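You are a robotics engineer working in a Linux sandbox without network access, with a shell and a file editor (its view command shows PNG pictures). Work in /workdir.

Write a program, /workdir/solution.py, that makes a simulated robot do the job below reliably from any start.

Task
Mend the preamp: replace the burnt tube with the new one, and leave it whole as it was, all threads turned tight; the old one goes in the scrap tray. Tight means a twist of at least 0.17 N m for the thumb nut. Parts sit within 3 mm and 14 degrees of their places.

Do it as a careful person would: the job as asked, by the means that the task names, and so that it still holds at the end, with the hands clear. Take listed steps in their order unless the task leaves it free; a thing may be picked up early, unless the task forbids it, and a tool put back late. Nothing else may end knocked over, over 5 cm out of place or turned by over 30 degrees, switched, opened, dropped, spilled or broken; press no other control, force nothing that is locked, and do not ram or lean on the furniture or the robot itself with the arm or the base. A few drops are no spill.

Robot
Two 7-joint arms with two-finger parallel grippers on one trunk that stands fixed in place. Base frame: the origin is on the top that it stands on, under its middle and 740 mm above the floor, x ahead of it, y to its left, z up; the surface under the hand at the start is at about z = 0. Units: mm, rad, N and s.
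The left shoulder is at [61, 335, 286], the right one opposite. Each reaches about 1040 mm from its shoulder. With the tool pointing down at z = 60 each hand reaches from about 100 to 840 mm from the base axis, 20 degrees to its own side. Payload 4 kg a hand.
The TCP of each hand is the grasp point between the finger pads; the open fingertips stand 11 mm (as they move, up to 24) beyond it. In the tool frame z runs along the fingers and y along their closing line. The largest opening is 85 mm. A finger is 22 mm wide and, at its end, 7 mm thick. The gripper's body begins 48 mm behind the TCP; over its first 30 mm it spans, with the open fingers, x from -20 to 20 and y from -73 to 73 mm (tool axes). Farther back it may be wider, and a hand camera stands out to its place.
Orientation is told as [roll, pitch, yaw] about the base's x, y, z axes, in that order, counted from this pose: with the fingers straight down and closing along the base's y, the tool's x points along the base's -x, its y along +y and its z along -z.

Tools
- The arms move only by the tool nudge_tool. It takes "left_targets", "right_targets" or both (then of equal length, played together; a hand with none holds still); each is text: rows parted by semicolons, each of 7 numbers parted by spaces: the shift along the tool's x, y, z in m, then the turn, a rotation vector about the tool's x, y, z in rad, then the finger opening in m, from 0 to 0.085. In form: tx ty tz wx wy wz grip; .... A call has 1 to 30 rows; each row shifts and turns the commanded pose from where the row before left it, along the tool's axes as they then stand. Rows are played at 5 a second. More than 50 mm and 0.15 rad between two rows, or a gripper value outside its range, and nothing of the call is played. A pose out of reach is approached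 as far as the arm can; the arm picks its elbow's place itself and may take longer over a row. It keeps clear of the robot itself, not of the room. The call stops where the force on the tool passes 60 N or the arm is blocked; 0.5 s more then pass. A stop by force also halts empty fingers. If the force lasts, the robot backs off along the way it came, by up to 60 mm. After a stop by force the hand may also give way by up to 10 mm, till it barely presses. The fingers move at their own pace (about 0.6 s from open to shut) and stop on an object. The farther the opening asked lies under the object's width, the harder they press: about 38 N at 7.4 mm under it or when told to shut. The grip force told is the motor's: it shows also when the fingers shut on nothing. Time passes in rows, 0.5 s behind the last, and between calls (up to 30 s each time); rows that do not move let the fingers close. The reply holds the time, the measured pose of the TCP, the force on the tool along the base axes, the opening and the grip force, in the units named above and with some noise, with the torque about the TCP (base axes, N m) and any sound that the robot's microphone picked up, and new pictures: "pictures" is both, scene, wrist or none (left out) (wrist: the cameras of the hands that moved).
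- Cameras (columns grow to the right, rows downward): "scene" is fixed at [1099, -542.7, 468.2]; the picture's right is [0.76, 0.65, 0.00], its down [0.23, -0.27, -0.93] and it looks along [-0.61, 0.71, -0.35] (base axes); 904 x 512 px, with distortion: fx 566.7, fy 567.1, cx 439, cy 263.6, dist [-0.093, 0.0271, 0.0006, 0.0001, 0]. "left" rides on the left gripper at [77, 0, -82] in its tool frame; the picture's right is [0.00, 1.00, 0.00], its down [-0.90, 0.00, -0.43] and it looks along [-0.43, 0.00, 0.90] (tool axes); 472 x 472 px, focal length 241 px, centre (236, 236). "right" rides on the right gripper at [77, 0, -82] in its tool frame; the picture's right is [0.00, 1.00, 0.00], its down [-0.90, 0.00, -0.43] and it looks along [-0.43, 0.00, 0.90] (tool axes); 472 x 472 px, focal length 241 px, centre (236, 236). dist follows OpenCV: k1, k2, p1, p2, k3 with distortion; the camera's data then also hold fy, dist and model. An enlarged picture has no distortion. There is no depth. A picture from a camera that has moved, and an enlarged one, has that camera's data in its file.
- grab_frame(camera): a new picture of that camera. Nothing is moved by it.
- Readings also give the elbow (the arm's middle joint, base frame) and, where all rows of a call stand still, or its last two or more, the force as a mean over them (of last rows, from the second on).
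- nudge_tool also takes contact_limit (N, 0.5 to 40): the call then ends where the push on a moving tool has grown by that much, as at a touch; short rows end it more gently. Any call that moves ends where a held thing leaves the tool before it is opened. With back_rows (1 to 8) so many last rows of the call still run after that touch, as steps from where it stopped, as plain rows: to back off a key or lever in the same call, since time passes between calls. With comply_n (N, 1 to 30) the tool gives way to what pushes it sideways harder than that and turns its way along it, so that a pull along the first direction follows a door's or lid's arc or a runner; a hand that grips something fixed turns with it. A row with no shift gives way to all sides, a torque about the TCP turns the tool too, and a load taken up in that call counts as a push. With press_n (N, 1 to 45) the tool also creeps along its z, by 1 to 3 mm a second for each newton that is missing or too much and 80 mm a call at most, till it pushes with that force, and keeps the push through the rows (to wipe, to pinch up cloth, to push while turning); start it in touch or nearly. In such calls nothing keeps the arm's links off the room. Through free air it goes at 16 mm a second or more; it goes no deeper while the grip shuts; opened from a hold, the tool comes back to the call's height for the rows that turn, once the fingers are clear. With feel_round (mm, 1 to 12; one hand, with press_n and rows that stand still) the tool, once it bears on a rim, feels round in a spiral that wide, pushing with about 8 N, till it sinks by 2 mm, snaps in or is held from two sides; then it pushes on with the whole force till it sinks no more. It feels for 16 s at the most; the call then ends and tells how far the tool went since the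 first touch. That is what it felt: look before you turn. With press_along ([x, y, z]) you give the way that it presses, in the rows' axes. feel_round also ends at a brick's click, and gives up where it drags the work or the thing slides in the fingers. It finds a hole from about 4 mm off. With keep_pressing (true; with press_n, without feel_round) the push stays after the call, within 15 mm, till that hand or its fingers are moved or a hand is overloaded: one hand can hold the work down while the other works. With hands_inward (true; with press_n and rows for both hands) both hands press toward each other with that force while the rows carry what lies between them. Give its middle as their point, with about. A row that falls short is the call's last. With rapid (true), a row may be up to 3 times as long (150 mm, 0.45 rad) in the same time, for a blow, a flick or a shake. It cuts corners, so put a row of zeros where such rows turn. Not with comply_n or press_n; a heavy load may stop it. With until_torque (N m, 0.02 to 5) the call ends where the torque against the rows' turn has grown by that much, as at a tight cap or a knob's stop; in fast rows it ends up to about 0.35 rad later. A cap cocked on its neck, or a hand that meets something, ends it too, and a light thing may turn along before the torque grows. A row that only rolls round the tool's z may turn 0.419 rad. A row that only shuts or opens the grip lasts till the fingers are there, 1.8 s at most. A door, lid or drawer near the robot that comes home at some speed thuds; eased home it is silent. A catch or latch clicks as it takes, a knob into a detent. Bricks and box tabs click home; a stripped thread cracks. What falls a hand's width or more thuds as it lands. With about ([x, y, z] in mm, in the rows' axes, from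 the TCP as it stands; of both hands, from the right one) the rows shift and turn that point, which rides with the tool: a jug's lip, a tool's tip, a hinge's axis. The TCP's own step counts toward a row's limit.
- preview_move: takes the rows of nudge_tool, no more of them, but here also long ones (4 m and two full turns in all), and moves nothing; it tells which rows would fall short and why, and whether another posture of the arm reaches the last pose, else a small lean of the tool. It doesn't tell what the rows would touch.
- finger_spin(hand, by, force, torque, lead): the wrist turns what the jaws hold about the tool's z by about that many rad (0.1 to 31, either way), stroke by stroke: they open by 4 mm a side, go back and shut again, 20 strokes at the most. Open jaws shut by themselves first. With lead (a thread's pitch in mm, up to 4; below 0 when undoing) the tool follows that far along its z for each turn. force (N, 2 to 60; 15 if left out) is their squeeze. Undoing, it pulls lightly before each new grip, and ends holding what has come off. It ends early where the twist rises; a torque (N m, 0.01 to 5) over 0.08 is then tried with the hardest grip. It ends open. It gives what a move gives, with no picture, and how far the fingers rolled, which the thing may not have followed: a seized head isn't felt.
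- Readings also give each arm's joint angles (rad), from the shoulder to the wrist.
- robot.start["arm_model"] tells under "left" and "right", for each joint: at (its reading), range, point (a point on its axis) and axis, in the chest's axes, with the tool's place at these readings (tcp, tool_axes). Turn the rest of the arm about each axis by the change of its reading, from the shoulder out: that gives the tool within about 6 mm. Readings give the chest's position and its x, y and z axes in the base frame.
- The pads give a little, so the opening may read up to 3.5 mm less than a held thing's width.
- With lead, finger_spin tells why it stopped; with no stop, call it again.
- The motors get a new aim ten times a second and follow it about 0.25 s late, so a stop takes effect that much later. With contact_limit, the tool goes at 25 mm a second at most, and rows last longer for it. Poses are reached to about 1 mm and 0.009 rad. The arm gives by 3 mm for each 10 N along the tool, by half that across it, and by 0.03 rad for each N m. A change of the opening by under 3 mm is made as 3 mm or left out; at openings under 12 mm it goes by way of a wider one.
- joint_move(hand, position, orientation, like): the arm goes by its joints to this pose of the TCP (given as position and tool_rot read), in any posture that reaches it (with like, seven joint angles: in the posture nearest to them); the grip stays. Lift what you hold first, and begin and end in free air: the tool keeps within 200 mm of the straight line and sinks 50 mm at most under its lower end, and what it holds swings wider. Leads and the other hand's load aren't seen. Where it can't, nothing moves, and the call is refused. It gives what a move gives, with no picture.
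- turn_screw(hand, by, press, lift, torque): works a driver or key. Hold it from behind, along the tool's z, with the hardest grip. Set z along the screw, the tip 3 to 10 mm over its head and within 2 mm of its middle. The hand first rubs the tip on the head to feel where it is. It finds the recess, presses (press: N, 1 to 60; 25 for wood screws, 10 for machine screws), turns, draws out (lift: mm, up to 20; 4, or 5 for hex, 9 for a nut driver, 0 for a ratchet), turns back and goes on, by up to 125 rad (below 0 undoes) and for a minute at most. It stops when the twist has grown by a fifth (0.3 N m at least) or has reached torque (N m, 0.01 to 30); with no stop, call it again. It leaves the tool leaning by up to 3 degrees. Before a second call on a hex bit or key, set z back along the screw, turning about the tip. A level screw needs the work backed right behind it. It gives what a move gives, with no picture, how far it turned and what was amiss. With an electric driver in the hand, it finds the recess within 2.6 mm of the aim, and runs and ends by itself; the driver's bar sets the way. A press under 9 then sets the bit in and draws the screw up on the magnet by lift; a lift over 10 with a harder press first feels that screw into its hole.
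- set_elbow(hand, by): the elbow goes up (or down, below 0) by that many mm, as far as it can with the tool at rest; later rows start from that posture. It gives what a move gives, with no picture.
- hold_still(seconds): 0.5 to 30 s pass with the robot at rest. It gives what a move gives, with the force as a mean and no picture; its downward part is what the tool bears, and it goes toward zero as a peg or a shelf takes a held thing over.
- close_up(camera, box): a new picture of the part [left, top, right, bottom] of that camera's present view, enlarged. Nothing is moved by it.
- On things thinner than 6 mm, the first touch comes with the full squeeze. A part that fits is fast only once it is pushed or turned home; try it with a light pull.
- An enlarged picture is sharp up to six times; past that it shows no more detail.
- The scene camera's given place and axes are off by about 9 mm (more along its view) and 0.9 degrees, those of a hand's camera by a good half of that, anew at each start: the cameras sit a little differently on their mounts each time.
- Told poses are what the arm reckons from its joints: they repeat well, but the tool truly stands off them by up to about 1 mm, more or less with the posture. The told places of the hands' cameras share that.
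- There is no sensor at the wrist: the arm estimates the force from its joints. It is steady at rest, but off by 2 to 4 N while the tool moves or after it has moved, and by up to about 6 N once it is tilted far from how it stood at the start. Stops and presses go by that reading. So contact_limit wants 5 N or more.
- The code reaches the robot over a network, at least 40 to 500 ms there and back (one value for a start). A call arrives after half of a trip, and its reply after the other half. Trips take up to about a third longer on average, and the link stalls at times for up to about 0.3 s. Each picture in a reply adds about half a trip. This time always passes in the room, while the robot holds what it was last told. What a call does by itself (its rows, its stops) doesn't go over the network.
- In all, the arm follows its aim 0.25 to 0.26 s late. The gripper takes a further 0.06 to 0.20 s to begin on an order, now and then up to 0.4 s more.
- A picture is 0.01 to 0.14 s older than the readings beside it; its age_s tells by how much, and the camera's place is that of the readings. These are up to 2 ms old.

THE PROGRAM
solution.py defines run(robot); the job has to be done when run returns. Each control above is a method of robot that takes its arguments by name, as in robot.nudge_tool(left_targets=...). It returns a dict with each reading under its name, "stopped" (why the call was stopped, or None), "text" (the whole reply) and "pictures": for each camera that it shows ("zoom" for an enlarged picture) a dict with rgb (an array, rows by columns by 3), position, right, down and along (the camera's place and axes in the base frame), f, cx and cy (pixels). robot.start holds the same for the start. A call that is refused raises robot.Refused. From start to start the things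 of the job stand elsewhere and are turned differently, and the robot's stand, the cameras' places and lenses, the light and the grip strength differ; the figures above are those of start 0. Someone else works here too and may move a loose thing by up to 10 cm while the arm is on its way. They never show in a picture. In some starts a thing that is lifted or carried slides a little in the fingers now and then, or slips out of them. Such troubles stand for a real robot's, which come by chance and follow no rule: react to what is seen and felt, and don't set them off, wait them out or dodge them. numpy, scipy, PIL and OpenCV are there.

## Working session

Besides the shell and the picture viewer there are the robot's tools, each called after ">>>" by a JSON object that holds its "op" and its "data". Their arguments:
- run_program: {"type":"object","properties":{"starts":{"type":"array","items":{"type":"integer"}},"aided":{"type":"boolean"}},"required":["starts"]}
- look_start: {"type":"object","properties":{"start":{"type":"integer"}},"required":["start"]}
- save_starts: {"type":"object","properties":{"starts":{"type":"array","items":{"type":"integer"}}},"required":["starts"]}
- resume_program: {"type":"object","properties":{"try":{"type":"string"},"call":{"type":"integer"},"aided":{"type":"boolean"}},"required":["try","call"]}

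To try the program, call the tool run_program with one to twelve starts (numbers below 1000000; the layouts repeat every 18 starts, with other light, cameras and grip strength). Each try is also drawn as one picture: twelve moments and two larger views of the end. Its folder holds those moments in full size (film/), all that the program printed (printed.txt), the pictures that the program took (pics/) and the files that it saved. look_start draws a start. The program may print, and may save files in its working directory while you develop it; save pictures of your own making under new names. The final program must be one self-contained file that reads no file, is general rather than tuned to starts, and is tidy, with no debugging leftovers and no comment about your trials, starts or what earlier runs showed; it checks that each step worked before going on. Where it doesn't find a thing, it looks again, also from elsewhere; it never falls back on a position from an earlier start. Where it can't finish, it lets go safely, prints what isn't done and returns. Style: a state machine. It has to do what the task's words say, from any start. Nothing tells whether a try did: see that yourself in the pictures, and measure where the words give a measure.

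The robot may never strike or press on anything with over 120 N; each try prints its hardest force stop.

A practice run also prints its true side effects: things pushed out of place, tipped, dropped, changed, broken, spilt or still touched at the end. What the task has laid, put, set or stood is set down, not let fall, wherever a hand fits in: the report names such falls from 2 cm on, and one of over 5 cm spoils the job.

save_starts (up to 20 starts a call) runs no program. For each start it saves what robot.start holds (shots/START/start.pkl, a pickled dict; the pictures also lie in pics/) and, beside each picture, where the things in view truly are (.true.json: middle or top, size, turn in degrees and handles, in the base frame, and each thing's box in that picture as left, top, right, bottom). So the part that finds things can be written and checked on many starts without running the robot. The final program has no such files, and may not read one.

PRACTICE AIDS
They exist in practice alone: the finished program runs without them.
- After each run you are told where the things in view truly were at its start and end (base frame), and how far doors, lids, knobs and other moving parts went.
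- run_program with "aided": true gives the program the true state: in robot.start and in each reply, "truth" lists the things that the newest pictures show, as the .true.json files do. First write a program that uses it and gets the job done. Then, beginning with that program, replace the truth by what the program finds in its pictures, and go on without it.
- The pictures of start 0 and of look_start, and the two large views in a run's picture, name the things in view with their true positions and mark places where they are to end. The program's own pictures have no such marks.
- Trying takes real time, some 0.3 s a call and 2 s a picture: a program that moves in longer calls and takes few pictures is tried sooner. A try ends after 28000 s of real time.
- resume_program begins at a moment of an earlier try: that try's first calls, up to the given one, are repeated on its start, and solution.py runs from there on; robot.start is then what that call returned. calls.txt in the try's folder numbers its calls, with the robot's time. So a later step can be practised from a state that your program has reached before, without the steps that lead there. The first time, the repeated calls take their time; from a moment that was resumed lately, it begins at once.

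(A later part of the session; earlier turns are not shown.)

```bash
cd /workdir/dev; cat job.py
```

```text
# ---------------------------------------------------------------- the job

SWING, NUT_GRIP, NUT_HOLD, NUT_SINK = 0.6, 12.0, 9.5, 5.5
PATIENCE, MOST_STEPS, PROOF_TWIST = 4, 120, 0.34
SEATED = DECK + FLANGE + NUT_HEIGHT
STROKE_RISE = 2 * SWING / (2 * math.pi)


class Job(Bench):
    """The state machine: each state is one checked step, and next_state reads what is still to do."""

    def __init__(self, robot):
        super().__init__(robot)
        self.surveyed, self.first_sight, self.burnt_side = False, True, None

    def next_state(self):
        if not self.surveyed:
            return self.survey,
        if "pop" in self.rig.listen():
            for tube in (self.new, self.good):
                tube.status = "unseated" if tube.status == "plugged" else tube.status
        inside = self.old.status == "plugged" or self.new.status != "plugged" or self.good.status != "plugged"
        if self.preamp.status == "lost":
            return self.refind_preamp,
        for arm in self.arms:
            if arm.load and arm.target:
                return self.set_down, arm
            if arm.load in self.nuts:
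                return (self.park_nut if inside or self.cage.status != "fitted" else self.start_nut), arm
            if arm.load is self.cage:
                return (self.park_cage if inside else self.fit_cage), arm
            if arm.load is self.old:
                return self.scrap_old_tube, arm
            if arm.load is self.new:
                return self.plug_new_tube, arm
        for thing, state in zip([self.cage, self.new, self.old] + self.nuts,
                                [self.refind_cage] + [self.refind_tube] * 2 + [self.refind_nut] * 2):
            if thing.status == "lost":
                return state, thing
        if self.old.status == "loose":
            return self.fetch_old_tube,
        if self.new.status == "loose":
            return self.fetch_new_tube,
        for nut in self.nuts:
            if nut.status == "loose":
                return self.fetch_nut, nut
        if inside:
            for nut in self.nuts:
                if nut.status in ("tight", "threaded"):
                    return self.unscrew_nut, nut
            if self.cage.status == "fitted":
                return self.take_cage,
            if self.old.status == "plugged":
                return self.pull_old_tube,
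            if self.new.status == "standing":
                return self.take_new_tube,
            return self.press_tube, self.new if self.new.status == "unseated" else self.good
        if self.cage.status == "parked":
            return self.take_cage,
        for nut in self.nuts:
            if nut.status != "tight":
                return (self.screw_nut if nut.status == "threaded" else self.take_nut), nut
        return None

    def run(self):
        setbacks = collections.Counter()
        for _ in range(MOST_STEPS):
            step = self.next_state()
            if step is None or setbacks[step] > PATIENCE:
                break
            setbacks[step] += not self.attempt(*step)
        for arm in sorted(self.arms, key=lambda arm: not arm.load):
            if arm.load and not self.attempt(self.put_away, arm) and arm.load:
                self.attempt(self.let_go, arm)
            self.attempt(self.fly, arm, arm.home) or self.attempt(arm.unwind)
        self.report()

    def report(self):
        wanted = {self.old: "scrapped", self.new: "plugged", self.good: "plugged", self.cage: "fitted",
                  self.nuts[0]: "tight", self.nuts[1]: "tight"}
        left = [f"the {thing.name} is {thing.status}, not {status}" for thing, status in wanted.items()
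                if thing.status != status]
        print("Not done: " + "; ".join(left) + "." if left else "The preamp is mended.")

    # Getting to know the bench

    def survey(self):
        views = [arm.view(arm.lens) for arm in self.arms]
        for arm in self.arms:
            arm.unwind()
        self.station = None
        for arm in self.arms + [None]:
            frame, score = search(views, self.preamp.pattern(0), vec(500, 0, 0), 350, 10, self.preamp.turns)[0]
            if score > 0.4 and self.first_sight or arm is None:
                break
            self.travel(arm, Frame((470, 120 * arm.sign, 400), hand_down(-0.6 * arm.sign)), 85.0)
            views.append(arm.look())
        self.first_sight = False
        self.mount_on(frame)
        self.station = frame
        views = [view for arm in self.arms[::-1] for view in self.calibrate(arm)]
        self.station = self.preamp.frame
        for thing, side in ((self.block, -1), (self.tray, 1)):
            near = self.station(0, 205 * side, 20)
            around = near + circle(0.7 * thing.size, 0.0, 12)
            views.sort(key=lambda view: np.linalg.norm(view.eye - near) - 900 * view.shows(around, self.boxes()).mean())
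            if not any(self.recognise(thing, view, near, 110) for view in views):
                self.find(thing, near)
        self.surveyed = True

    def mount_on(self, frame):
        """Places the preamp with its cage and nuts."""
        self.preamp.frame, self.cage.frame = frame, frame.lifted(DECK)
        for nut in self.nuts:
            nut.frame = frame.moved((0, nut.side * STUD_SPAN, SEATED))

    def calibrate(self, arm):
        """Finds how a hand's camera sits on its mount, from three looks at the preamp."""
        start, views = self.preamp.frame, []
        for roll, distance in ((1.1, 220), (0, 150), (-1.1, 150)):
            self.hover(arm, start(-20, 60 * arm.sign, 70), distance, roll * arm.sign)
            views.append(arm.look())

        def outline(values, view):
            view.place(values[:6])
            self.mount_on(start.moved((*values[6:8], 0), (0, 0, values[8])))
            return Edges.joined(*(thing.edges(view, thing.frame).behind(view, self.boxes(thing))
                                  for thing in [self.preamp, self.cage] + self.nuts))

        values, share = np.zeros(9), 0.0
        for shift in near_by(ORIGIN, 14.0) + near_by(ORIGIN, 26.0, 0.5) + near_by(ORIGIN, 7.0):
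            found = fit(views, outline, np.r_[np.zeros(6), values[6:] + shift.p],
                        (5, 5, 8, 0.007, 0.007, 0.007, 12, 12, 0.07), (18, 14, 10, 10, 7, 7, 4, 4, 2.5, 1.5, 1, 1))
            values, share = max((values, share), found, key=lambda entry: entry[1])
            if share > 0.85:
                break
        for view in views:
            outline(values, view)
        if share < 0.68:
            raise Trouble("the preamp's outline does not fit")
        arm.mount, around = values[:6], self.preamp.frame.out(border((-150, -155), (95, 155), BOARD_TOP, 15.0))
        board = np.vstack([view.colours(around)[view.shows(around, self.boxes())] for view in views])
        gain = BOARD_COLOUR / np.median(board, axis=0)
        arm.gain[:] = gain / np.prod(gain) ** (1 / 3)
        return views

    def refind_preamp(self):
        """Looks for the preamp from above, with a free hand, when a close look has missed it."""
        middle = self.preamp.frame(-30, 0, DECK)
        arm = min(self.arms, key=lambda arm: (arm.load is not None, np.linalg.norm(middle - arm.shoulder)))
        self.hover(arm, middle, 260)
        view = arm.look()
        guess, _ = search([view], self.preamp.pattern(0), middle, 160, 8, self.preamp.turns)[0]
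        frame, share = self.locate(self.preamp, [view], guess, (10, 10, 0, 0, 0, 0.06), (16, 12, 8, 5, 3, 1.5, 1))
        if share < 0.45:
            raise Trouble("the preamp is not to be seen")
        self.shift_preamp(frame)
        self.preamp.status = None

    # Giving up

    def put_away(self, arm):
        if arm.load is self.new and not arm.target:
            arm.target = level(*self.block.frame.p, (arm.aim @ arm.hold).yaw)
        if arm.target:
            self.set_down(arm)
        elif arm.load in self.nuts:
            self.park_nut(arm)
        elif arm.load is self.cage:
            self.park_cage(arm)
        else:
            self.let_go(arm)

    def let_go(self, arm):
        """Lowers the load until it bears on something, and opens the hand there."""
        arm.feel(20 - arm.aim.p[2], step=4.0)
        arm.release(arm.load.width + 10, "loose")
        self.rise(arm, 50)

    # Things that lie about

    @staticmethod
    def round_about(frame):
        return [frame.moved((0, 0, 0), (0, 0, angle)) for angle in np.radians(np.arange(0, 360, 20))]

    def free_spots(self, thing):
        """Places on the board with room all round them for a thing, the nearest to it first."""
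        spots = [self.station(u, v, BOARD_TOP) for u, v in
                 ((110, -190), (-95, -195), (115, -90), (115, 20), (115, 130), (125, 200), (-115, 190))]
        free = [spot for spot in spots if min(box.distance(spot) for box in self.boxes(thing)) > thing.size / 2 + 28]
        return sorted(free or spots, key=lambda spot: np.linalg.norm(spot - thing.frame.p))

    def fetch_new_tube(self):
        """Picks up the lying tube so as to stand it in the holder, or failing that to lay it more handily."""
        tube = self.new
        view = self.find(tube, tube.middle(tube.frame) if tube.frame else self.block.frame.p)
        beds = [lying(*(spot + BASE_RADIUS * UP), self.station.yaw + k * math.pi / 2)
                for spot in self.free_spots(tube) for k in range(4)]
        plan = (self.plan_carry(tube, [1.3, 1.05, 1.57], [tube.frame], self.round_about(self.block.frame))
                or self.plan_carry(tube, [1.57, 1.3, 1.85, 1.05], [tube.frame], beds))
        self.pick_up(tube, plan, view)

    def fetch_old_tube(self):
        tube = self.old
        view = self.find(tube, tube.middle(tube.frame))
        arm = self.pick_up(tube, self.plan_carry(tube, [1.57, 1.3, 1.85, 1.05], [tube.frame], self.tray_beds()), view)
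        arm.target = None

    def fetch_nut(self, nut):
        """Picks up a stray nut so as to set it down upright, or else a quarter turn nearer to that."""
        view = self.find(nut, nut.middle(nut.frame))
        sources, boxes = self.round_about(nut.frame), self.obstacles(nut)
        upright, sideways, inverted = ([nut.tipped(spot, tilt, yaw) for spot in self.free_spots(nut)[:2]
                                        for yaw in np.radians(np.arange(0, 360, 30))] for tilt in (0, 1.57, math.pi))

        def handiness(bed):
            return max(self.margin(arm, (bed @ grasp).lifted(1), nut.gap, boxes)
                       for arm in self.arms for _, grasp in nut.grasps([0.95, 0.6]))

        plan = (self.plan_carry(nut, [0.0, 0.95, 0.6], sources, upright)
                or self.plan_carry(nut, [2.2, 2.55, 1.57, 1.2, 1.9], sources, sorted(sideways, key=handiness)[-14:])
                or self.plan_carry(nut, [math.pi], sources, inverted))
        self.pick_up(nut, plan, view)

    def pick_up(self, thing, plan, first_view):
        if plan is None:
            raise Trouble(f"the fingers find no room round the {thing.name}")
        arm, grasp, source, target = plan
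        self.travel(arm, (source @ grasp).lifted(40), thing.gap + 10)
        view = arm.look(thing.middle(source), thing.size + 5)
        frame, share = self.locate(thing, [view], source, thing.spread, thing.reaches)
        if share < 0.42 or np.linalg.norm(thing.middle(frame) - thing.middle(source)) > 7:
            raise Trouble(f"the {thing.name} is no longer where it was seen")
        both, share = self.locate(thing, [first_view, view], frame, (4, 4, 4, 0.1, 0.1, 0), thing.reaches[2:])
        thing.frame, arm.grip = both if share > 0.42 else frame, thing.gap
        self.descend(arm, thing.frame @ grasp)
        arm.seize(thing, target)
        self.rise(arm, 16)
        return arm

    def set_down(self, arm):
        thing, target = arm.load, arm.target
        standing = thing is self.new and target.R[2, 2] > 0.5
        self.travel(arm, arm.carrying(target).lifted(30))
        self.see_load(arm, arm.look(thing.middle(arm.tool @ arm.hold), thing.size + 10))
        self.lower(arm, near_by(target, 5.0, arm.aim.yaw), 18 if standing else 8, 6.0, 0.8)
        arm.release(thing.gap + 5, "standing" if standing else "loose" if thing is self.new else "lost")
        self.rise(arm, 70)

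    def refind_tube(self, tube):
        """Finds out whether a tube that has left the fingers stands in its socket or the holder, or lies."""
        near = tube.middle(tube.frame)
        seats = [(self.block.frame, "standing")] if tube is self.new else []
        if self.burnt_side:
            seats.append((self.preamp.socket(self.burnt_side), "unseated" if tube is self.new else "plugged"))
        self.clear_hands()
        for seat, status in seats:
            if np.hypot(*(seat.p - near)[:2]) < 40:
                arm = self.nearest_arm(seat.p)
                self.hover(arm, tube.middle(seat), 95, aside=30)
                view = arm.look(tube.middle(seat), 60)
                frame, share = self.best_fit(tube, view, near_by(seat, 5.0) + [seat.lifted(10)], (3, 3, 3, 0.05, 0.05, 0))
                if share > tube.least_share:
                    tube.frame, tube.status = frame, status
                    return
        tube.status = "missing" if tube is self.old else "lost"
        self.find(tube, near)
        in_tray = (abs(self.tray.frame.into(tube.middle(tube.frame))) < (55, 40, 25)).all()
        tube.status = "scrapped" if in_tray and tube is self.old else "loose"

    def clear_hands(self):
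        """Draws a hand that has lost its load straight up out of the way."""
        for arm in self.arms:
            if arm.aim.p[2] < 260:
                self.rise(arm, 45)

    # Thumb nuts

    def nut_pose(self, nut, height, roll=0.0):
        """The tool over a stud with its camera away from the cage, to grip a nut whose top is this high."""
        stud = self.preamp.stud(nut.side)
        return Frame(at_height(stud.p, height + NUT_GRIP), hand_down(stud.yaw + nut.side * math.pi / 2 + roll))

    def nut_arm(self, nut):
        poses = [self.nut_pose(nut, height, roll) for height in (SEATED, SEATED + 45) for roll in (-SWING, 0, SWING)]
        return max(self.arms, key=lambda arm: arm.ease(*poses))

    def reach_nut(self, nut, height, doubt):
        """Brings the open fingers round a nut on its stud; gives the arm and the nut's height."""
        arm = self.nut_arm(nut)
        self.travel(arm, self.nut_pose(nut, height + 22), NUT_GAP + 4)
        self.see_preamp(arm.look(), (8, 5, 3, 1.5))
        height = self.see_nut_on_stud(arm, nut, height, doubt)
        arm.grip = NUT_GAP
        self.descend(arm, self.nut_pose(nut, height))
        return arm, height

    def strokes(self, arm, nut, height, way, count):
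        """Turns a nut off (way 1) or on (-1) by short strokes that keep clear of the cage; ends gripping it."""
        for first in range(0, count, 3):
            rows = []
            for _ in range(min(3, count - first)):
                rows += arm.rest(1, NUT_GAP) + arm.roll(self.nut_pose(nut, height, -way * SWING))
< truncated lines 306-329 >
...            arm.settle(pose, 0.6)
                arm.seize(nut)
                low = arm.tool.p[2]
                arm.play(arm.line(arm.aim.lifted(3.5)) + arm.rest(2))
                if arm.tool.p[2] - low > 2.2 and not arm.feel(12.0, limit=9.0, step=3.0):
                    return
                arm.move(pose)
                arm.release(NUT_GAP, "threaded")
        raise Trouble(f"the {nut.name} does not come off")

    def nut_grasps(self, top):
        return [Frame(top + NUT_HOLD * UP, hand_down(self.preamp.frame.yaw + angle))
                for angle in np.radians(np.arange(0, 360, 30))]

    def park_nut(self, arm):
        nut = arm.load
        boxes = self.obstacles()
        spots = [(35, 110), (-38, 105), (35, 85), (90, 160), (-100, 160)]
        options = []
        for rank, (u, v) in enumerate(spots):
            spot = self.preamp.frame(u, v * nut.side, 0)
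            for pose in self.nut_grasps(at_height(spot, self.floor(spot) + NUT_HEIGHT)):
                away = abs(wrap(pose.yaw - arm.aim.yaw))
                margin = self.margin(arm, pose.lifted(4), NUT_GAP, boxes, nut.points(arm.hold) - 3 * UP)
                options.append((min(margin, 15) - 2 * rank - away, pose))
        pose = max(options, key=lambda option: option[0])[1]
        self.travel(arm, pose.lifted(20))
        self.see_load(arm, arm.look(nut.middle(arm.tool @ arm.hold), 35))
        place = level(*pose.lifted(-NUT_HOLD).p, (arm.aim @ arm.hold).yaw)
        self.lower(arm, [place], 8, 6.0, 1.0)
        arm.release(NUT_GAP, "parked")
        nut.frame = level(*nut.frame.p[:2], place.p[2], 0)
        self.rise(arm, 30)

    def refind_nut(self, nut):
        """Finds out whether a nut that has left the fingers sits on its stud, stands upright or lies astray."""
        self.clear_hands()
        self.find(nut, nut.frame.p)
        top, tilt = nut.frame.p, math.acos(min(nut.frame.R[2, 2], 1))
        standing = self.floor(top) + NUT_HEIGHT
        if tilt < 0.2 and np.hypot(*(self.preamp.stud(nut.side).p - top)[:2]) < 3 and top[2] > SEATED:
            nut.frame, nut.status = level(*top, 0), "threaded"
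        elif tilt < 0.14 and abs(top[2] - standing) < 4:
            nut.frame, nut.status = level(*top[:2], standing, 0), "parked"
        else:
            nut.status = "loose"

    def take_nut(self, nut):
        arm, boxes, stud = self.nut_arm(nut), self.obstacles(nut), self.nut_pose(nut, SEATED)
        pose = max(self.nut_grasps(nut.frame.p), key=lambda pose: min(
            self.margin(arm, pose.lifted(4), NUT_GAP, boxes), 15) - abs(wrap(pose.yaw - stud.yaw)))
        try:
            self.travel(arm, pose.lifted(25), NUT_GAP + 8)
            frame, share = self.best_fit(nut, arm.look(nut.frame.p, 30), near_by(nut.frame, 3.5), (2, 2, 0, 0, 0, 0))
            if share < 0.65:
                raise Trouble(f"the {nut.name} is no longer as it was seen")
            nut.frame, arm.grip = level(*frame.p, pose.yaw), NUT_GAP
            self.descend(arm, Frame(nut.frame.p + NUT_HOLD * UP, pose.R))
        except Trouble:
            nut.status = "loose"
            raise
        arm.seize(nut)
        self.rise(arm, 10)

    def start_nut(self, arm):
        nut, stud = arm.load, Stud("stud")
        self.travel(arm, self.nut_pose(nut, STUD_TOP + NUT_HEIGHT + 30))
        self.see_preamp(arm.look(), (8, 5, 3, 1.5))
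        guess = self.preamp.stud(nut.side)
        view = arm.look(guess.p + 18 * UP, 42)
        self.see_load(arm, view)
        tip, share = self.locate(stud, [view], guess, (1.5, 1.5, 0, 0, 0, 0), (2, 1.2, 0.7, 0.4))
        if share > 0.5:
            self.shift_preamp(Frame(self.preamp.frame.p + tip.p - guess.p, self.preamp.frame.R))
        place = level(*self.preamp.stud(nut.side).p[:2], SEATED + 6, (arm.aim @ arm.hold).yaw)
        self.lower(arm, near_by(place, 1.4, place.yaw), 11, 2.5)
        arm.release(NUT_GAP, "threaded")

    def tighten(self, arm, nut):
        """Pulls a seated nut up with the fingertips right down on the flange, where they bear best.

        Tells whether the wrist's twist has twice risen to well over what counts as tight.
        """
        proofs, start = 0, self.nut_pose(nut, SEATED, SWING)
        for _ in range(5):
            arm.play(arm.roll(start) + arm.line(start.lifted(-NUT_SINK)) + arm.rest(2))
            reply = self.rig.call("finger_spin", hand=arm.side, by=0.4, force=30, torque=PROOF_TWIST, lead=1.0)
            arm.aim = arm.tool
            proofs += "torque asked for" in (reply["stopped"] or "")
            if proofs == 2:
                return True
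        return False

    def screw_nut(self, nut):
        arm, height = self.reach_nut(nut, nut.frame.p[2], 1.5)
        for _ in range(8):
            count = int(np.clip(math.ceil((height - SEATED) / STROKE_RISE) + 7, 6, 12))
            height = self.check_nut(arm, nut, self.strokes(arm, nut, height, -1, count))
            if height < SEATED + 1.2 and self.tighten(arm, nut):
                nut.status = "tight"
                self.rise(arm, 35)
                return
        raise Trouble(f"the {nut.name} does not get tight")

    # The cage

    def cage_grasp(self, end):
        return Frame((0, 0, CAGE_HEIGHT - 10), hand_down(end * math.pi / 2))

    def cage_spots(self):
        return [self.station.moved((u, v, BOARD_TOP)) for v in (0, -50, 50, -100, 100) for u in (112, 130)]

    def plan_cage(self, arms, grasps):
        """The best arm, grasp and parking place for carrying the cage between the preamp and the board."""
        cage, boxes, plans = self.cage, self.obstacles(self.cage), []
        seat = self.preamp.frame.lifted(DECK)
        for arm, grasp in itertools.product(arms, grasps):
            spots = self.cage_spots() if cage.status in ("fitted", "held") else [cage.frame]
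            for rank, spot in enumerate(spots):
                points = cage.points(grasp.inverse()) - vec(0, 0, 10)
                margin = min(self.margin(arm, spot @ grasp, CAGE_GAP, boxes, points, 140),
                             20 + 0.3 * arm.ease(seat @ grasp, (seat @ grasp).lifted(90)))
                plans.append((margin - 0.3 * rank, arm, grasp, spot))
        return max(plans, key=lambda plan: plan[0])[1:]

    def refind_cage(self, cage):
        self.clear_hands()
        self.find(cage, cage.frame.p)
        on_studs = np.linalg.norm(cage.frame.p - self.preamp.frame.lifted(DECK).p) < 4
        square = abs(math.sin(cage.frame.yaw - self.preamp.frame.yaw)) < 0.04
        cage.status = "fitted" if on_studs and square else "parked"

    def take_cage(self):
        cage = self.cage
        if abs(wrap(cage.frame.yaw - self.preamp.frame.yaw)) > math.pi / 2:
            cage.frame = cage.frame.moved((0, 0, 0), (0, 0, math.pi))
        arm, grasp, _ = self.plan_cage(self.arms, [self.cage_grasp(1), self.cage_grasp(-1)])
        self.travel(arm, (cage.frame @ grasp).lifted(54), CAGE_GAP)
        view = arm.look()
        frame, share = self.locate(cage, [view], cage.frame, cage.spread, cage.reaches)
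        if share < cage.least_share:
            cage.status = "lost"
            raise Trouble("the cage is no longer where it was seen")
        cage.frame, fitted = frame, cage.status == "fitted"
        self.descend(arm, frame @ grasp)
        arm.seize(cage)
        if fitted:
            for tube, side in ((self.old, 1), (self.good, -1)):
                tube.frame = tube.frame or self.preamp.socket(side)
            if arm.feel(24.0, limit=15.0, step=3.0):
                arm.move(frame @ grasp, step=5.0)
                arm.release(CAGE_GAP, "fitted")
                self.rise(arm, 40)
                raise Trouble("the cage is caught")
        self.rise(arm, 40 if fitted else 20)
        self.see_load(arm, arm.look())

    def park_cage(self, arm):
        _, _, spot = self.plan_cage([arm], [arm.hold.inverse()])
        self.travel(arm, arm.carrying(spot).lifted(25))
        self.see_load(arm, arm.look())
        self.lower(arm, [spot], 8, 5.0, 1.5)
        arm.release(CAGE_GAP, "parked")
        self.rise(arm, 50)

    def fit_cage(self, arm):
        self.travel(arm, arm.carrying(self.preamp.frame.lifted(152)))
        for height in (100, STUD_TOP + 5):
            view = arm.look()
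            self.see_load(arm, view)
            self.cage.frame = view.tool @ arm.hold
            try:
                self.see_preamp(view)
            finally:
                self.cage.frame = None
            arm.move(arm.carrying(self.preamp.frame.lifted((arm.aim @ arm.hold).p[2])))
            arm.move(arm.carrying(self.preamp.frame.lifted(height)), step=8.0)
        seat = self.preamp.frame.lifted(DECK)
        twisted = [seat.moved((0, 0, 0), (0, 0, yaw)) for yaw in (0.016, -0.016)]
        self.lower(arm, near_by(seat, 1.5, seat.yaw + math.pi / 2) + twisted, 21, 3.0)
        arm.release(CAGE_GAP, "fitted")
        self.rise(arm, 50)

    # The tubes

    def tell_tubes_apart(self):
        """The burnt tube is the one whose mirrored dome has turned white."""
        middle = self.preamp.frame(0, 0, 120)
        arm = self.nearest_arm(middle)
        self.hover(arm, middle, 110)
        view = arm.look()
        self.see_preamp(view)
        cap = np.vstack([circle(radius, GLASS_HEIGHT + math.sqrt(GLASS_RADIUS ** 2 - radius ** 2), 12) for radius in (3, 6, 9)])
        pale = {side: np.median(view.colours(self.preamp.socket(side).out(cap)).min(axis=1)) for side in (-1, 1)}
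        self.burnt_side = max(pale, key=pale.get)
        self.old.frame, self.good.frame = (self.preamp.socket(side * self.burnt_side) for side in (1, -1))

    def tray_beds(self):
        tray = self.tray.frame
        return [lying(*tray(0, 0, BASE_RADIUS), tray.yaw + angle) for angle in (0, math.pi)]

    def pull_old_tube(self):
        tube = self.old
        self.tell_tubes_apart()
        plan = self.plan_carry(tube, [0.87, 1.05, 0.7], self.round_about(tube.frame), self.tray_beds())
        if plan is None:
            raise Trouble("no grasp leads from the burnt tube to the tray")
        arm, grasp, source, _ = plan
        self.travel(arm, (source @ grasp).lifted(45), TUBE_GAP)
        frame, share = self.locate(tube, [arm.look(tube.middle(source), 65)], source, (2, 2, 1, 0, 0, 0), tube.reaches)
        if share < 0.3:
            raise Trouble("the burnt tube is not where it was seen")
        tube.frame = frame
        self.descend(arm, frame @ grasp)
        arm.seize(tube)
        try:
            arm.move(arm.aim.lifted(22), step=3.0)
        finally:
            self.rig.sounds = self.rig.listen()[1:]

    def scrap_old_tube(self, arm):
        tube, tray, boxes = self.old, self.tray, self.obstacles()

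        def bed():
            return max(self.tray_beds(), key=lambda bed: self.margin(arm, arm.carrying(bed), TUBE_GAP, boxes))

        self.travel(arm, arm.carrying(bed()).lifted(60))
        frame, share = self.locate(tray, [arm.look()], tray.frame, tray.spread, (10, 8) + tray.reaches)
        if share > 0.7:
            tray.frame = frame
        else:
            self.find(tray, tray.frame.p)
            boxes = self.obstacles()
            self.travel(arm, arm.carrying(bed()).lifted(60))
        self.see_load(arm, arm.look(tube.middle(arm.tool @ arm.hold), 60))
        arm.move(arm.carrying(bed()).lifted(30))
        self.lower(arm, near_by(bed(), 10.0, bed().yaw), 22, 12.0, 1.5)
        arm.release(TUBE_GAP, "lost")
        self.refind_tube(tube)

    def take_new_tube(self):
        tube = self.new
        arm, views = self.nearest_arm(tube.frame.p), []
        frame, spread = level(*self.block.frame.p, 0), (3, 3, 0.5, 0.02, 0.02, 0)
        for roll in (0, 2.0, -2.0, -2.7, 2.7, 1.0, -1.0):
            self.hover(arm, tube.middle(frame), 85, roll, 30)
            views.append(arm.look(tube.middle(frame), 50))
            frame, share = self.best_fit(tube, views[-1], near_by(frame, 5.0), spread)
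            if share < tube.least_share:
                tube.status = "lost"
                raise Trouble("the new tube does not stand in the holder")
            frame, _ = self.locate(tube, views, frame, spread, tube.reaches[2:])
            keyed = tube.keyed(views[-1], frame)
            tube.frame = keyed or frame
            if keyed:
                break
        else:
            raise Trouble("the new tube's key stripe is not seen")
        socket, boxes = self.preamp.socket(self.burnt_side), self.obstacles(tube)
        grasps = [Frame((0, 0, TUBE_HEIGHT - 5), hand_down(angle)) for angle in (0.5, -0.5, 0, 0.9, -0.9)]
        arm, grasp = max(itertools.product(self.arms, grasps), key=lambda plan: min(
            self.margin(plan[0], tube.frame @ plan[1], TUBE_GAP, boxes, lift=100),
            self.margin(plan[0], socket @ plan[1], TUBE_GAP, boxes, lift=100)))
        self.travel(arm, (tube.frame @ grasp).lifted(40), TUBE_GAP + 6)
        view = arm.look(tube.middle(tube.frame), 50)
        tube.frame, share = self.locate(tube, [view], tube.frame, (2, 2, 0.5, 0.01, 0.01, 0), tube.reaches)
        if share < tube.least_share:
            tube.status = "lost"
            raise Trouble("the new tube is no longer in the holder")
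        self.descend(arm, tube.frame @ grasp)
        arm.seize(tube)
        self.rise(arm, 22)

    def plug_new_tube(self, arm):
        tube = self.new
        self.travel(arm, arm.carrying(self.preamp.socket(self.burnt_side)).lifted(26))
        self.see_preamp(arm.look())
        view = arm.look(tube.middle(arm.tool @ arm.hold), 50)
        self.see_load(arm, view)
        keyed = tube.keyed(view, view.tool @ arm.hold)
        if keyed:
            arm.hold = view.tool.inverse() @ keyed
        socket = self.preamp.socket(self.burnt_side)
        self.lower(arm, near_by(socket, 2.5, arm.aim.yaw)[:3], 16, 3.5)
        arm.feel(-24.0, limit=27.0)
        arm.release(TUBE_GAP - 2, "plugged" if "snap" in self.rig.sounds else "unseated")
        tube.frame = socket
        self.rise(arm, 45)

    def press_tube(self, tube):
        """Pushes a tube that is in its socket home with the shut fingertips."""
        middle = self.preamp.frame(0, 0, 120)
        arm = self.nearest_arm(middle)
        self.hover(arm, middle, 110)
        self.see_preamp(arm.look())
        tube.frame = self.preamp.socket(self.burnt_side if tube is self.new else -self.burnt_side)
        pose = Frame(tube.frame(0, 0, TUBE_HEIGHT + finger_length(0)), hand_down(bearing(middle - arm.shoulder)))
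        self.travel(arm, pose.lifted(18), 0.0)
        arm.settle(pose.lifted(14))
        arm.feel(-20.0)
        inside = abs(arm.tool.p[2] - pose.p[2]) < 4
        if inside:
            arm.feel(-24.0, limit=25.0)
        self.rise(arm, 30)
        if not inside:
            tube.status = "lost" if tube is self.new else tube.status
            raise Trouble(f"the {tube.name} does not sit in its socket")
        tube.status = "plugged"


def run(robot):
    Job(robot).run()
```

```bash
cd /workdir/dev; cat bench.py
```

```text
# ---------------------------------------------------------------- looking, planning and carrying

class Bench:
    """What is known of the things on the bench, and the means to find and move them."""

    def __init__(self, robot):
        self.rig = Rig(robot)
        self.arms = self.rig.arms
        self.preamp, self.block, self.tray = Preamp("preamp"), Block("tube holder"), Tray("scrap tray")
        self.cage = Cage("cage", "fitted")
        self.nuts = [Nut("right thumb nut", "tight", -1), Nut("left thumb nut", "tight", 1)]
        self.new, self.good = Tube("new tube", "loose"), Tube("good tube", "plugged")
        self.old = BurntTube("burnt tube", "plugged")
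        self.things = [self.preamp, self.block, self.tray, self.cage, self.new, self.good, self.old] + self.nuts
        self.station = None

    # Obstacles

    def boxes(self, *ignored):
        return [box for thing in self.things if thing.frame and thing.status != "lost" and thing not in ignored
                for box in thing.boxes(thing.frame)]

    def furniture(self, sunk=0.0):
        """The table, the work board and the leaflet that leans behind it."""
        table = Box(ORIGIN, (-2000, -2000, -100), (2000, 2000, -sunk))
        if self.station is None:
            return [table, Box(ORIGIN, (-2000, -2000, 0), (2000, 2000, 270))]
        return [table, Box(self.station, (-165, -260, -50), (175, 280, BOARD_TOP - sunk)),
                Box(self.station.moved((-205, 10, 0), (0, -0.5, 0)), (-60, -215, -30), (0, 215, 305))]

    def obstacles(self, *ignored):
        studs = [Stud.boxes(self.preamp.stud(side))[0] for side in (-1, 1) if self.preamp.frame]
        return self.furniture(2.5) + self.boxes(*ignored) + studs

    def floor(self, point):
        """The height of what a small thing would lie on at this place."""
        boxes = self.furniture()[:2] + [thing.boxes(thing.frame)[0] for thing in (self.preamp, self.tray) if thing.frame]
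        tops = [box.frame(0, 0, box.high[2])[2] for box in boxes]
        return max(top for box, top in zip(boxes, tops) if box.distance(at_height(point, top - 1)) < 0)

    # Moving about

    def margin(self, arm, pose, opening, boxes, extra=None, lift=40.0):
        """How comfortable a working pose is; below zero it cannot be taken."""
        ease = arm.ease(pose, pose.lifted(lift))
        if ease < 0:
            return ease - 50
        room = arm.room(pose, opening, boxes, extra)
        return 4 * min(room, 4.5) + (0.3 * min(ease, 50) if room > 0 else 0)

    def travel(self, arm, goal, grip=None):
        """Takes a hand up, across and down to a pose, as low as is safe, with the other hand at home."""
        for other in self.arms:
            if other is not arm and np.linalg.norm(other.aim.p - other.home.p) > 10:
                self.fly(other, other.home)
        self.fly(arm, goal, grip)

    def fly(self, arm, goal, grip=None):
        if arm.contorted() and not arm.load:
            arm.unwind()
        grip = arm.grip if grip is None else grip
        opening = arm.opening if arm.load else grip
        extra = np.vstack([arm.load.points(arm.hold) + slide * UP for slide in (0, 10)]) if arm.load else None
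        boxes, routes = self.obstacles(), []
        for height in np.arange(min(arm.aim.p[2], goal.p[2]), 440, 12.0):
            up, over = arm.raised(arm.aim, height), arm.raised(goal, height)
            poses = [up] + arm.path(up, over, 20.0)
            room = min(arm.room(pose, opening, boxes, extra) for pose in poses)
            routes.append((min(room, arm.ease(*poses, passing=True) + 15), -height, up, over))
            if routes[-1][0] > 6:
                break
        margin, _, up, over = max(routes, key=lambda route: route[:2])
        if margin < 0:
            raise Trouble(f"there is no free way for the {arm.side} hand")
        if grip != arm.grip and up is not arm.aim:
            arm.move(up)
        arm.grip = grip
        arm.move(up, over, goal)

    def nearest_arm(self, point):
        """The arm at work if it reaches a place well, else the one that reaches it better."""
        def merit(arm):
            above = Frame(point + 130 * UP, hand_down(bearing(point - arm.shoulder)))
            return arm.ease(above) + 60 * (np.linalg.norm(arm.aim.p - arm.home.p) > 10)
        return max(self.arms, key=merit)

    def hover(self, arm, point, distance, roll=0.0, aside=0.0):
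        """Brings the open hand's camera over a place."""
        boxes = self.obstacles()
        for extra in np.arange(0, 300, 15.0):
            pose = arm.vantage(point, distance + extra, roll).moved((aside, 0, 0))
            if arm.room(pose, 85, boxes) > 10:
                break
        self.travel(arm, pose, 85.0)

    # Looking

    def locate(self, thing, views, guess, spread, reaches, about=None):
        """Fits a thing's outline near a guess; spread allows shifts and turns along the axes of about."""
        about = about or guess
        local, spread, others = about.inverse() @ guess, np.array(spread, float), self.boxes(thing)
        free = np.eye(6)[spread > 0]

        def place(values):
            return about.moved(*(values @ free).reshape(2, 3)) @ local

        values, share = fit(views, lambda values, view: thing.edges(view, place(values)).behind(view, others),
                            np.zeros(len(free)), spread[spread > 0], reaches)
        return place(values), share

    def best_fit(self, thing, view, guesses, spread, about=None):
        """Fits from the first guess, which is the likeliest, and unless that is good from the best of the others."""
        others = self.boxes(thing)

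        def merit(frame, reach=thing.reaches[-1]):
            return support(view, thing.edges(view, frame).behind(view, others), reach) / view.scale(frame.p)

        fits = [self.locate(thing, [view], guesses[0], spread, thing.reaches, about)]
        if fits[0][1] < thing.good_share:
            for guess in sorted(guesses[1:], key=lambda guess: -merit(guess, 3.0))[:thing.tries]:
                fits.append(self.locate(thing, [view], guess, spread, thing.reaches, about))
                if fits[-1][1] > 0.94:
                    break
        merits = [merit(frame) for frame, _ in fits]
        merits[0] += 0.15 * abs(merits[0])
        return fits[int(np.argmax(merits))]

    def candidates(self, thing, view, near, radius, count):
        """Free places near a point where a picture shows something like the thing at rest, best first."""
        found, others = [], self.boxes(thing)
        pitch = thing.grain * np.clip(radius / 100, 1 / 3, 1)
        for floor in thing.floors:
            for spot, score in search([view], thing.pattern(floor), near, radius, pitch, thing.turns,
                                      others + self.furniture()[2:], 6):
                frame = thing.resting(spot, self.floor)
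                inside = thing.middle(frame) + 0.6 * (thing.points(frame, 6.0) - thing.middle(frame))
                free = thing is self.tray or all(box.distance(inside).min() > -1 for box in others)
                on_table = self.station.into(spot.p)[0] < 215
                if score > thing.least_score and abs(self.floor(spot.p) - floor) < 20 and free and on_table:
                    found.append((score, frame))
        return [frame for _, frame in sorted(found, key=lambda entry: -entry[0])][:count]

    def recognise(self, thing, view, near, radius=25.0):
        """Fixes a thing's place if this close picture shows it near a point."""
        for guess in self.candidates(thing, view, near, radius, 1):
            frame, share = self.best_fit(thing, view, thing.variants(guess), thing.spread)
            if share > thing.least_share:
                thing.frame = frame
                return True
        return False

    def attempt(self, action, *arguments):
        """Tells whether an action worked."""
        try:
            action(*arguments)
            return True
        except Trouble as trouble:
            print(f"{action.__name__}: {trouble}")
            return False

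    def look_down(self, point, distance, roll=0.0):
        """Brings a camera over a place; gives its arm, or None if neither gets there."""
        for arm in sorted(self.arms, key=lambda arm: arm is not self.nearest_arm(point)):
            if not arm.load and self.attempt(self.hover, arm, point, distance, roll):
                return arm
        return None

    def find(self, thing, near):
        """Looks for a thing round a place and then all over the bench; gives the close picture of it."""
        before, thing.frame = thing.frame, None
        spots = [(0, -200), (0, 200), (110, 0), (0, -420), (0, 420), (-130, -150), (-130, 150), (170, -300), (170, 300)]
        spots = sorted((self.station(u, v, 20) for u, v in spots), key=lambda spot: np.linalg.norm(spot - near))
        try:
            for index, spot in enumerate([at_height(near, 20)] + spots):
                arm = self.look_down(spot, thing.survey_height, (0.0, 0.9, -0.9)[index % 3])
                for guess in self.candidates(thing, arm.look(), spot, 240, 2) if arm else []:
                    middle = thing.middle(guess)
                    arm = self.look_down(middle, 1.8 * thing.size)
                    view = arm and arm.look(middle, thing.size + 15)
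                    if view and self.recognise(thing, view, middle):
                        return view
            raise Trouble(f"the {thing.name} is nowhere to be seen")
        finally:
            thing.frame = thing.frame or before

    def see_preamp(self, view, reaches=(8, 5, 3, 1.5, 1, 0.7)):
        """Follows the preamp, which creeps under the work, with all that is mounted on it."""
        before = self.preamp.frame
        frame, share = self.locate(self.preamp, [view], before, (3, 3, 0, 0, 0, 0.02), reaches)
        if share < 0.45:
            self.preamp.status = "lost"
            raise Trouble("the preamp is not where it was")
        self.shift_preamp(frame)

    def shift_preamp(self, frame):
        shift = frame @ self.preamp.frame.inverse()
        for thing in self.things[3:]:
            if thing.frame and self.floor(thing.frame.p) == DECK:
                thing.frame = shift @ thing.frame
        self.preamp.frame = frame

    def see_load(self, arm, view):
        """Measures how the held thing sits in the fingers, as it may have slid."""
        thing = arm.load
        slides = [(0, 0, 0), *itertools.product(range(-15, 16, 5), range(-4, 21, 4), thing.tilts)]
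        guesses = [view.tool.moved((x, 0, z), (0, tilt, 0)) @ arm.hold for x, z, tilt in slides]
        frame, share = self.best_fit(thing, view, guesses, thing.play, view.tool)
        if share > thing.least_share:
            arm.hold = view.tool.inverse() @ frame

    def see_nut_on_stud(self, arm, nut, height, doubt):
        """Measures a nut together with the chassis and the cage under it; gives its top's height."""
        start = self.preamp.frame.moved((0, nut.side * STUD_SPAN, 0))
        view = arm.look(start(0, nut.side * 8, 72), 52)

        def places(values):
            stud = start.moved((*values[:2], 0), (0, 0, values[2]))
            preamp = stud.moved((0, -nut.side * STUD_SPAN, 0))
            return preamp, preamp.moved((*values[3:5], DECK)), stud.lifted(values[5])

        def outline(values, view):
            preamp, cage, top = places(values)
            return Edges.joined(self.preamp.edges(view, preamp).behind(view, self.cage.boxes(cage) + nut.boxes(top)),
                                self.cage.edges(view, cage).behind(view, nut.boxes(top)), nut.edges(view, top))

        values, _ = fit([view], outline, [0, 0, 0, 0, 0, height], [3, 3, 0.015, 0.5, 0.5, doubt],
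                        (6, 4, 2.5, 1.5, 1, 0.6, 0.4))
        preamp, cage, top = places(values)
        if self.locate(nut, [view], top, (0.2, 0.2, 0, 0, 0, 0), (0.5,))[1] < nut.least_share:
            raise Trouble(f"the {nut.name} is not seen on its stud")
        self.shift_preamp(preamp)
        self.cage.frame, nut.frame = cage, top
        return values[5]

    # Carrying

    def descend(self, arm, pose, slack=3.0):
        """Lowers the open hand round a thing, feeling its way."""
        arm.settle(pose.lifted(arm.aim.p[2] - pose.p[2]), 0.5)
        arm.feel(pose.p[2] - arm.aim.p[2], limit=9.0, step=4.0)
        if arm.tool.p[2] > pose.p[2] + slack:
            arm.move(pose.lifted(45))
            raise Trouble("something is in the way of the fingers")

    def lower(self, arm, places, clearance, slack, tolerance=0.4):
        """Feels the load down at one place after another, until it bears no higher than the slack allows."""
        for place in places:
            pose = arm.carrying(place)
            arm.settle(pose.lifted(clearance), tolerance)
            arm.feel(pose.p[2] - 6 - arm.aim.p[2])
            if arm.tool.p[2] < pose.p[2] + slack:
                return
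            self.rise(arm, 4)
        self.rise(arm, 25)
        raise Trouble(f"the {arm.load.name} does not go down into its place")

    def rise(self, arm, height):
        arm.move(arm.raised(arm.aim, arm.aim.p[2] + height), step=12.0)

    def plan_carry(self, thing, slants, sources, targets):
        """The best arm, side grasp, first frame and last frame to take a thing from one place to another."""
        boxes, plans = self.obstacles(thing), []
        for arm, (drawback, grasp) in itertools.product(self.arms, thing.grasps(slants)):
            ends = []
            for frames in (sources, targets):
                margins = [self.margin(arm, (frame @ grasp).lifted(1), thing.gap, boxes) for frame in frames]
                ends.append((max(margins), frames[int(np.argmax(margins))]))
                if ends[-1][0] < 0:
                    break
            margins = [margin for margin, _ in ends]
            merit = min(margins) + 0.1 * sum(margins) - drawback
            plans.append((merit - 100 * (min(margins) < 0), arm, grasp, ends[0][1], ends[-1][1]))
        merit, *plan = max(plans, key=lambda entry: entry[0])
        return plan if merit > -50 else None
```

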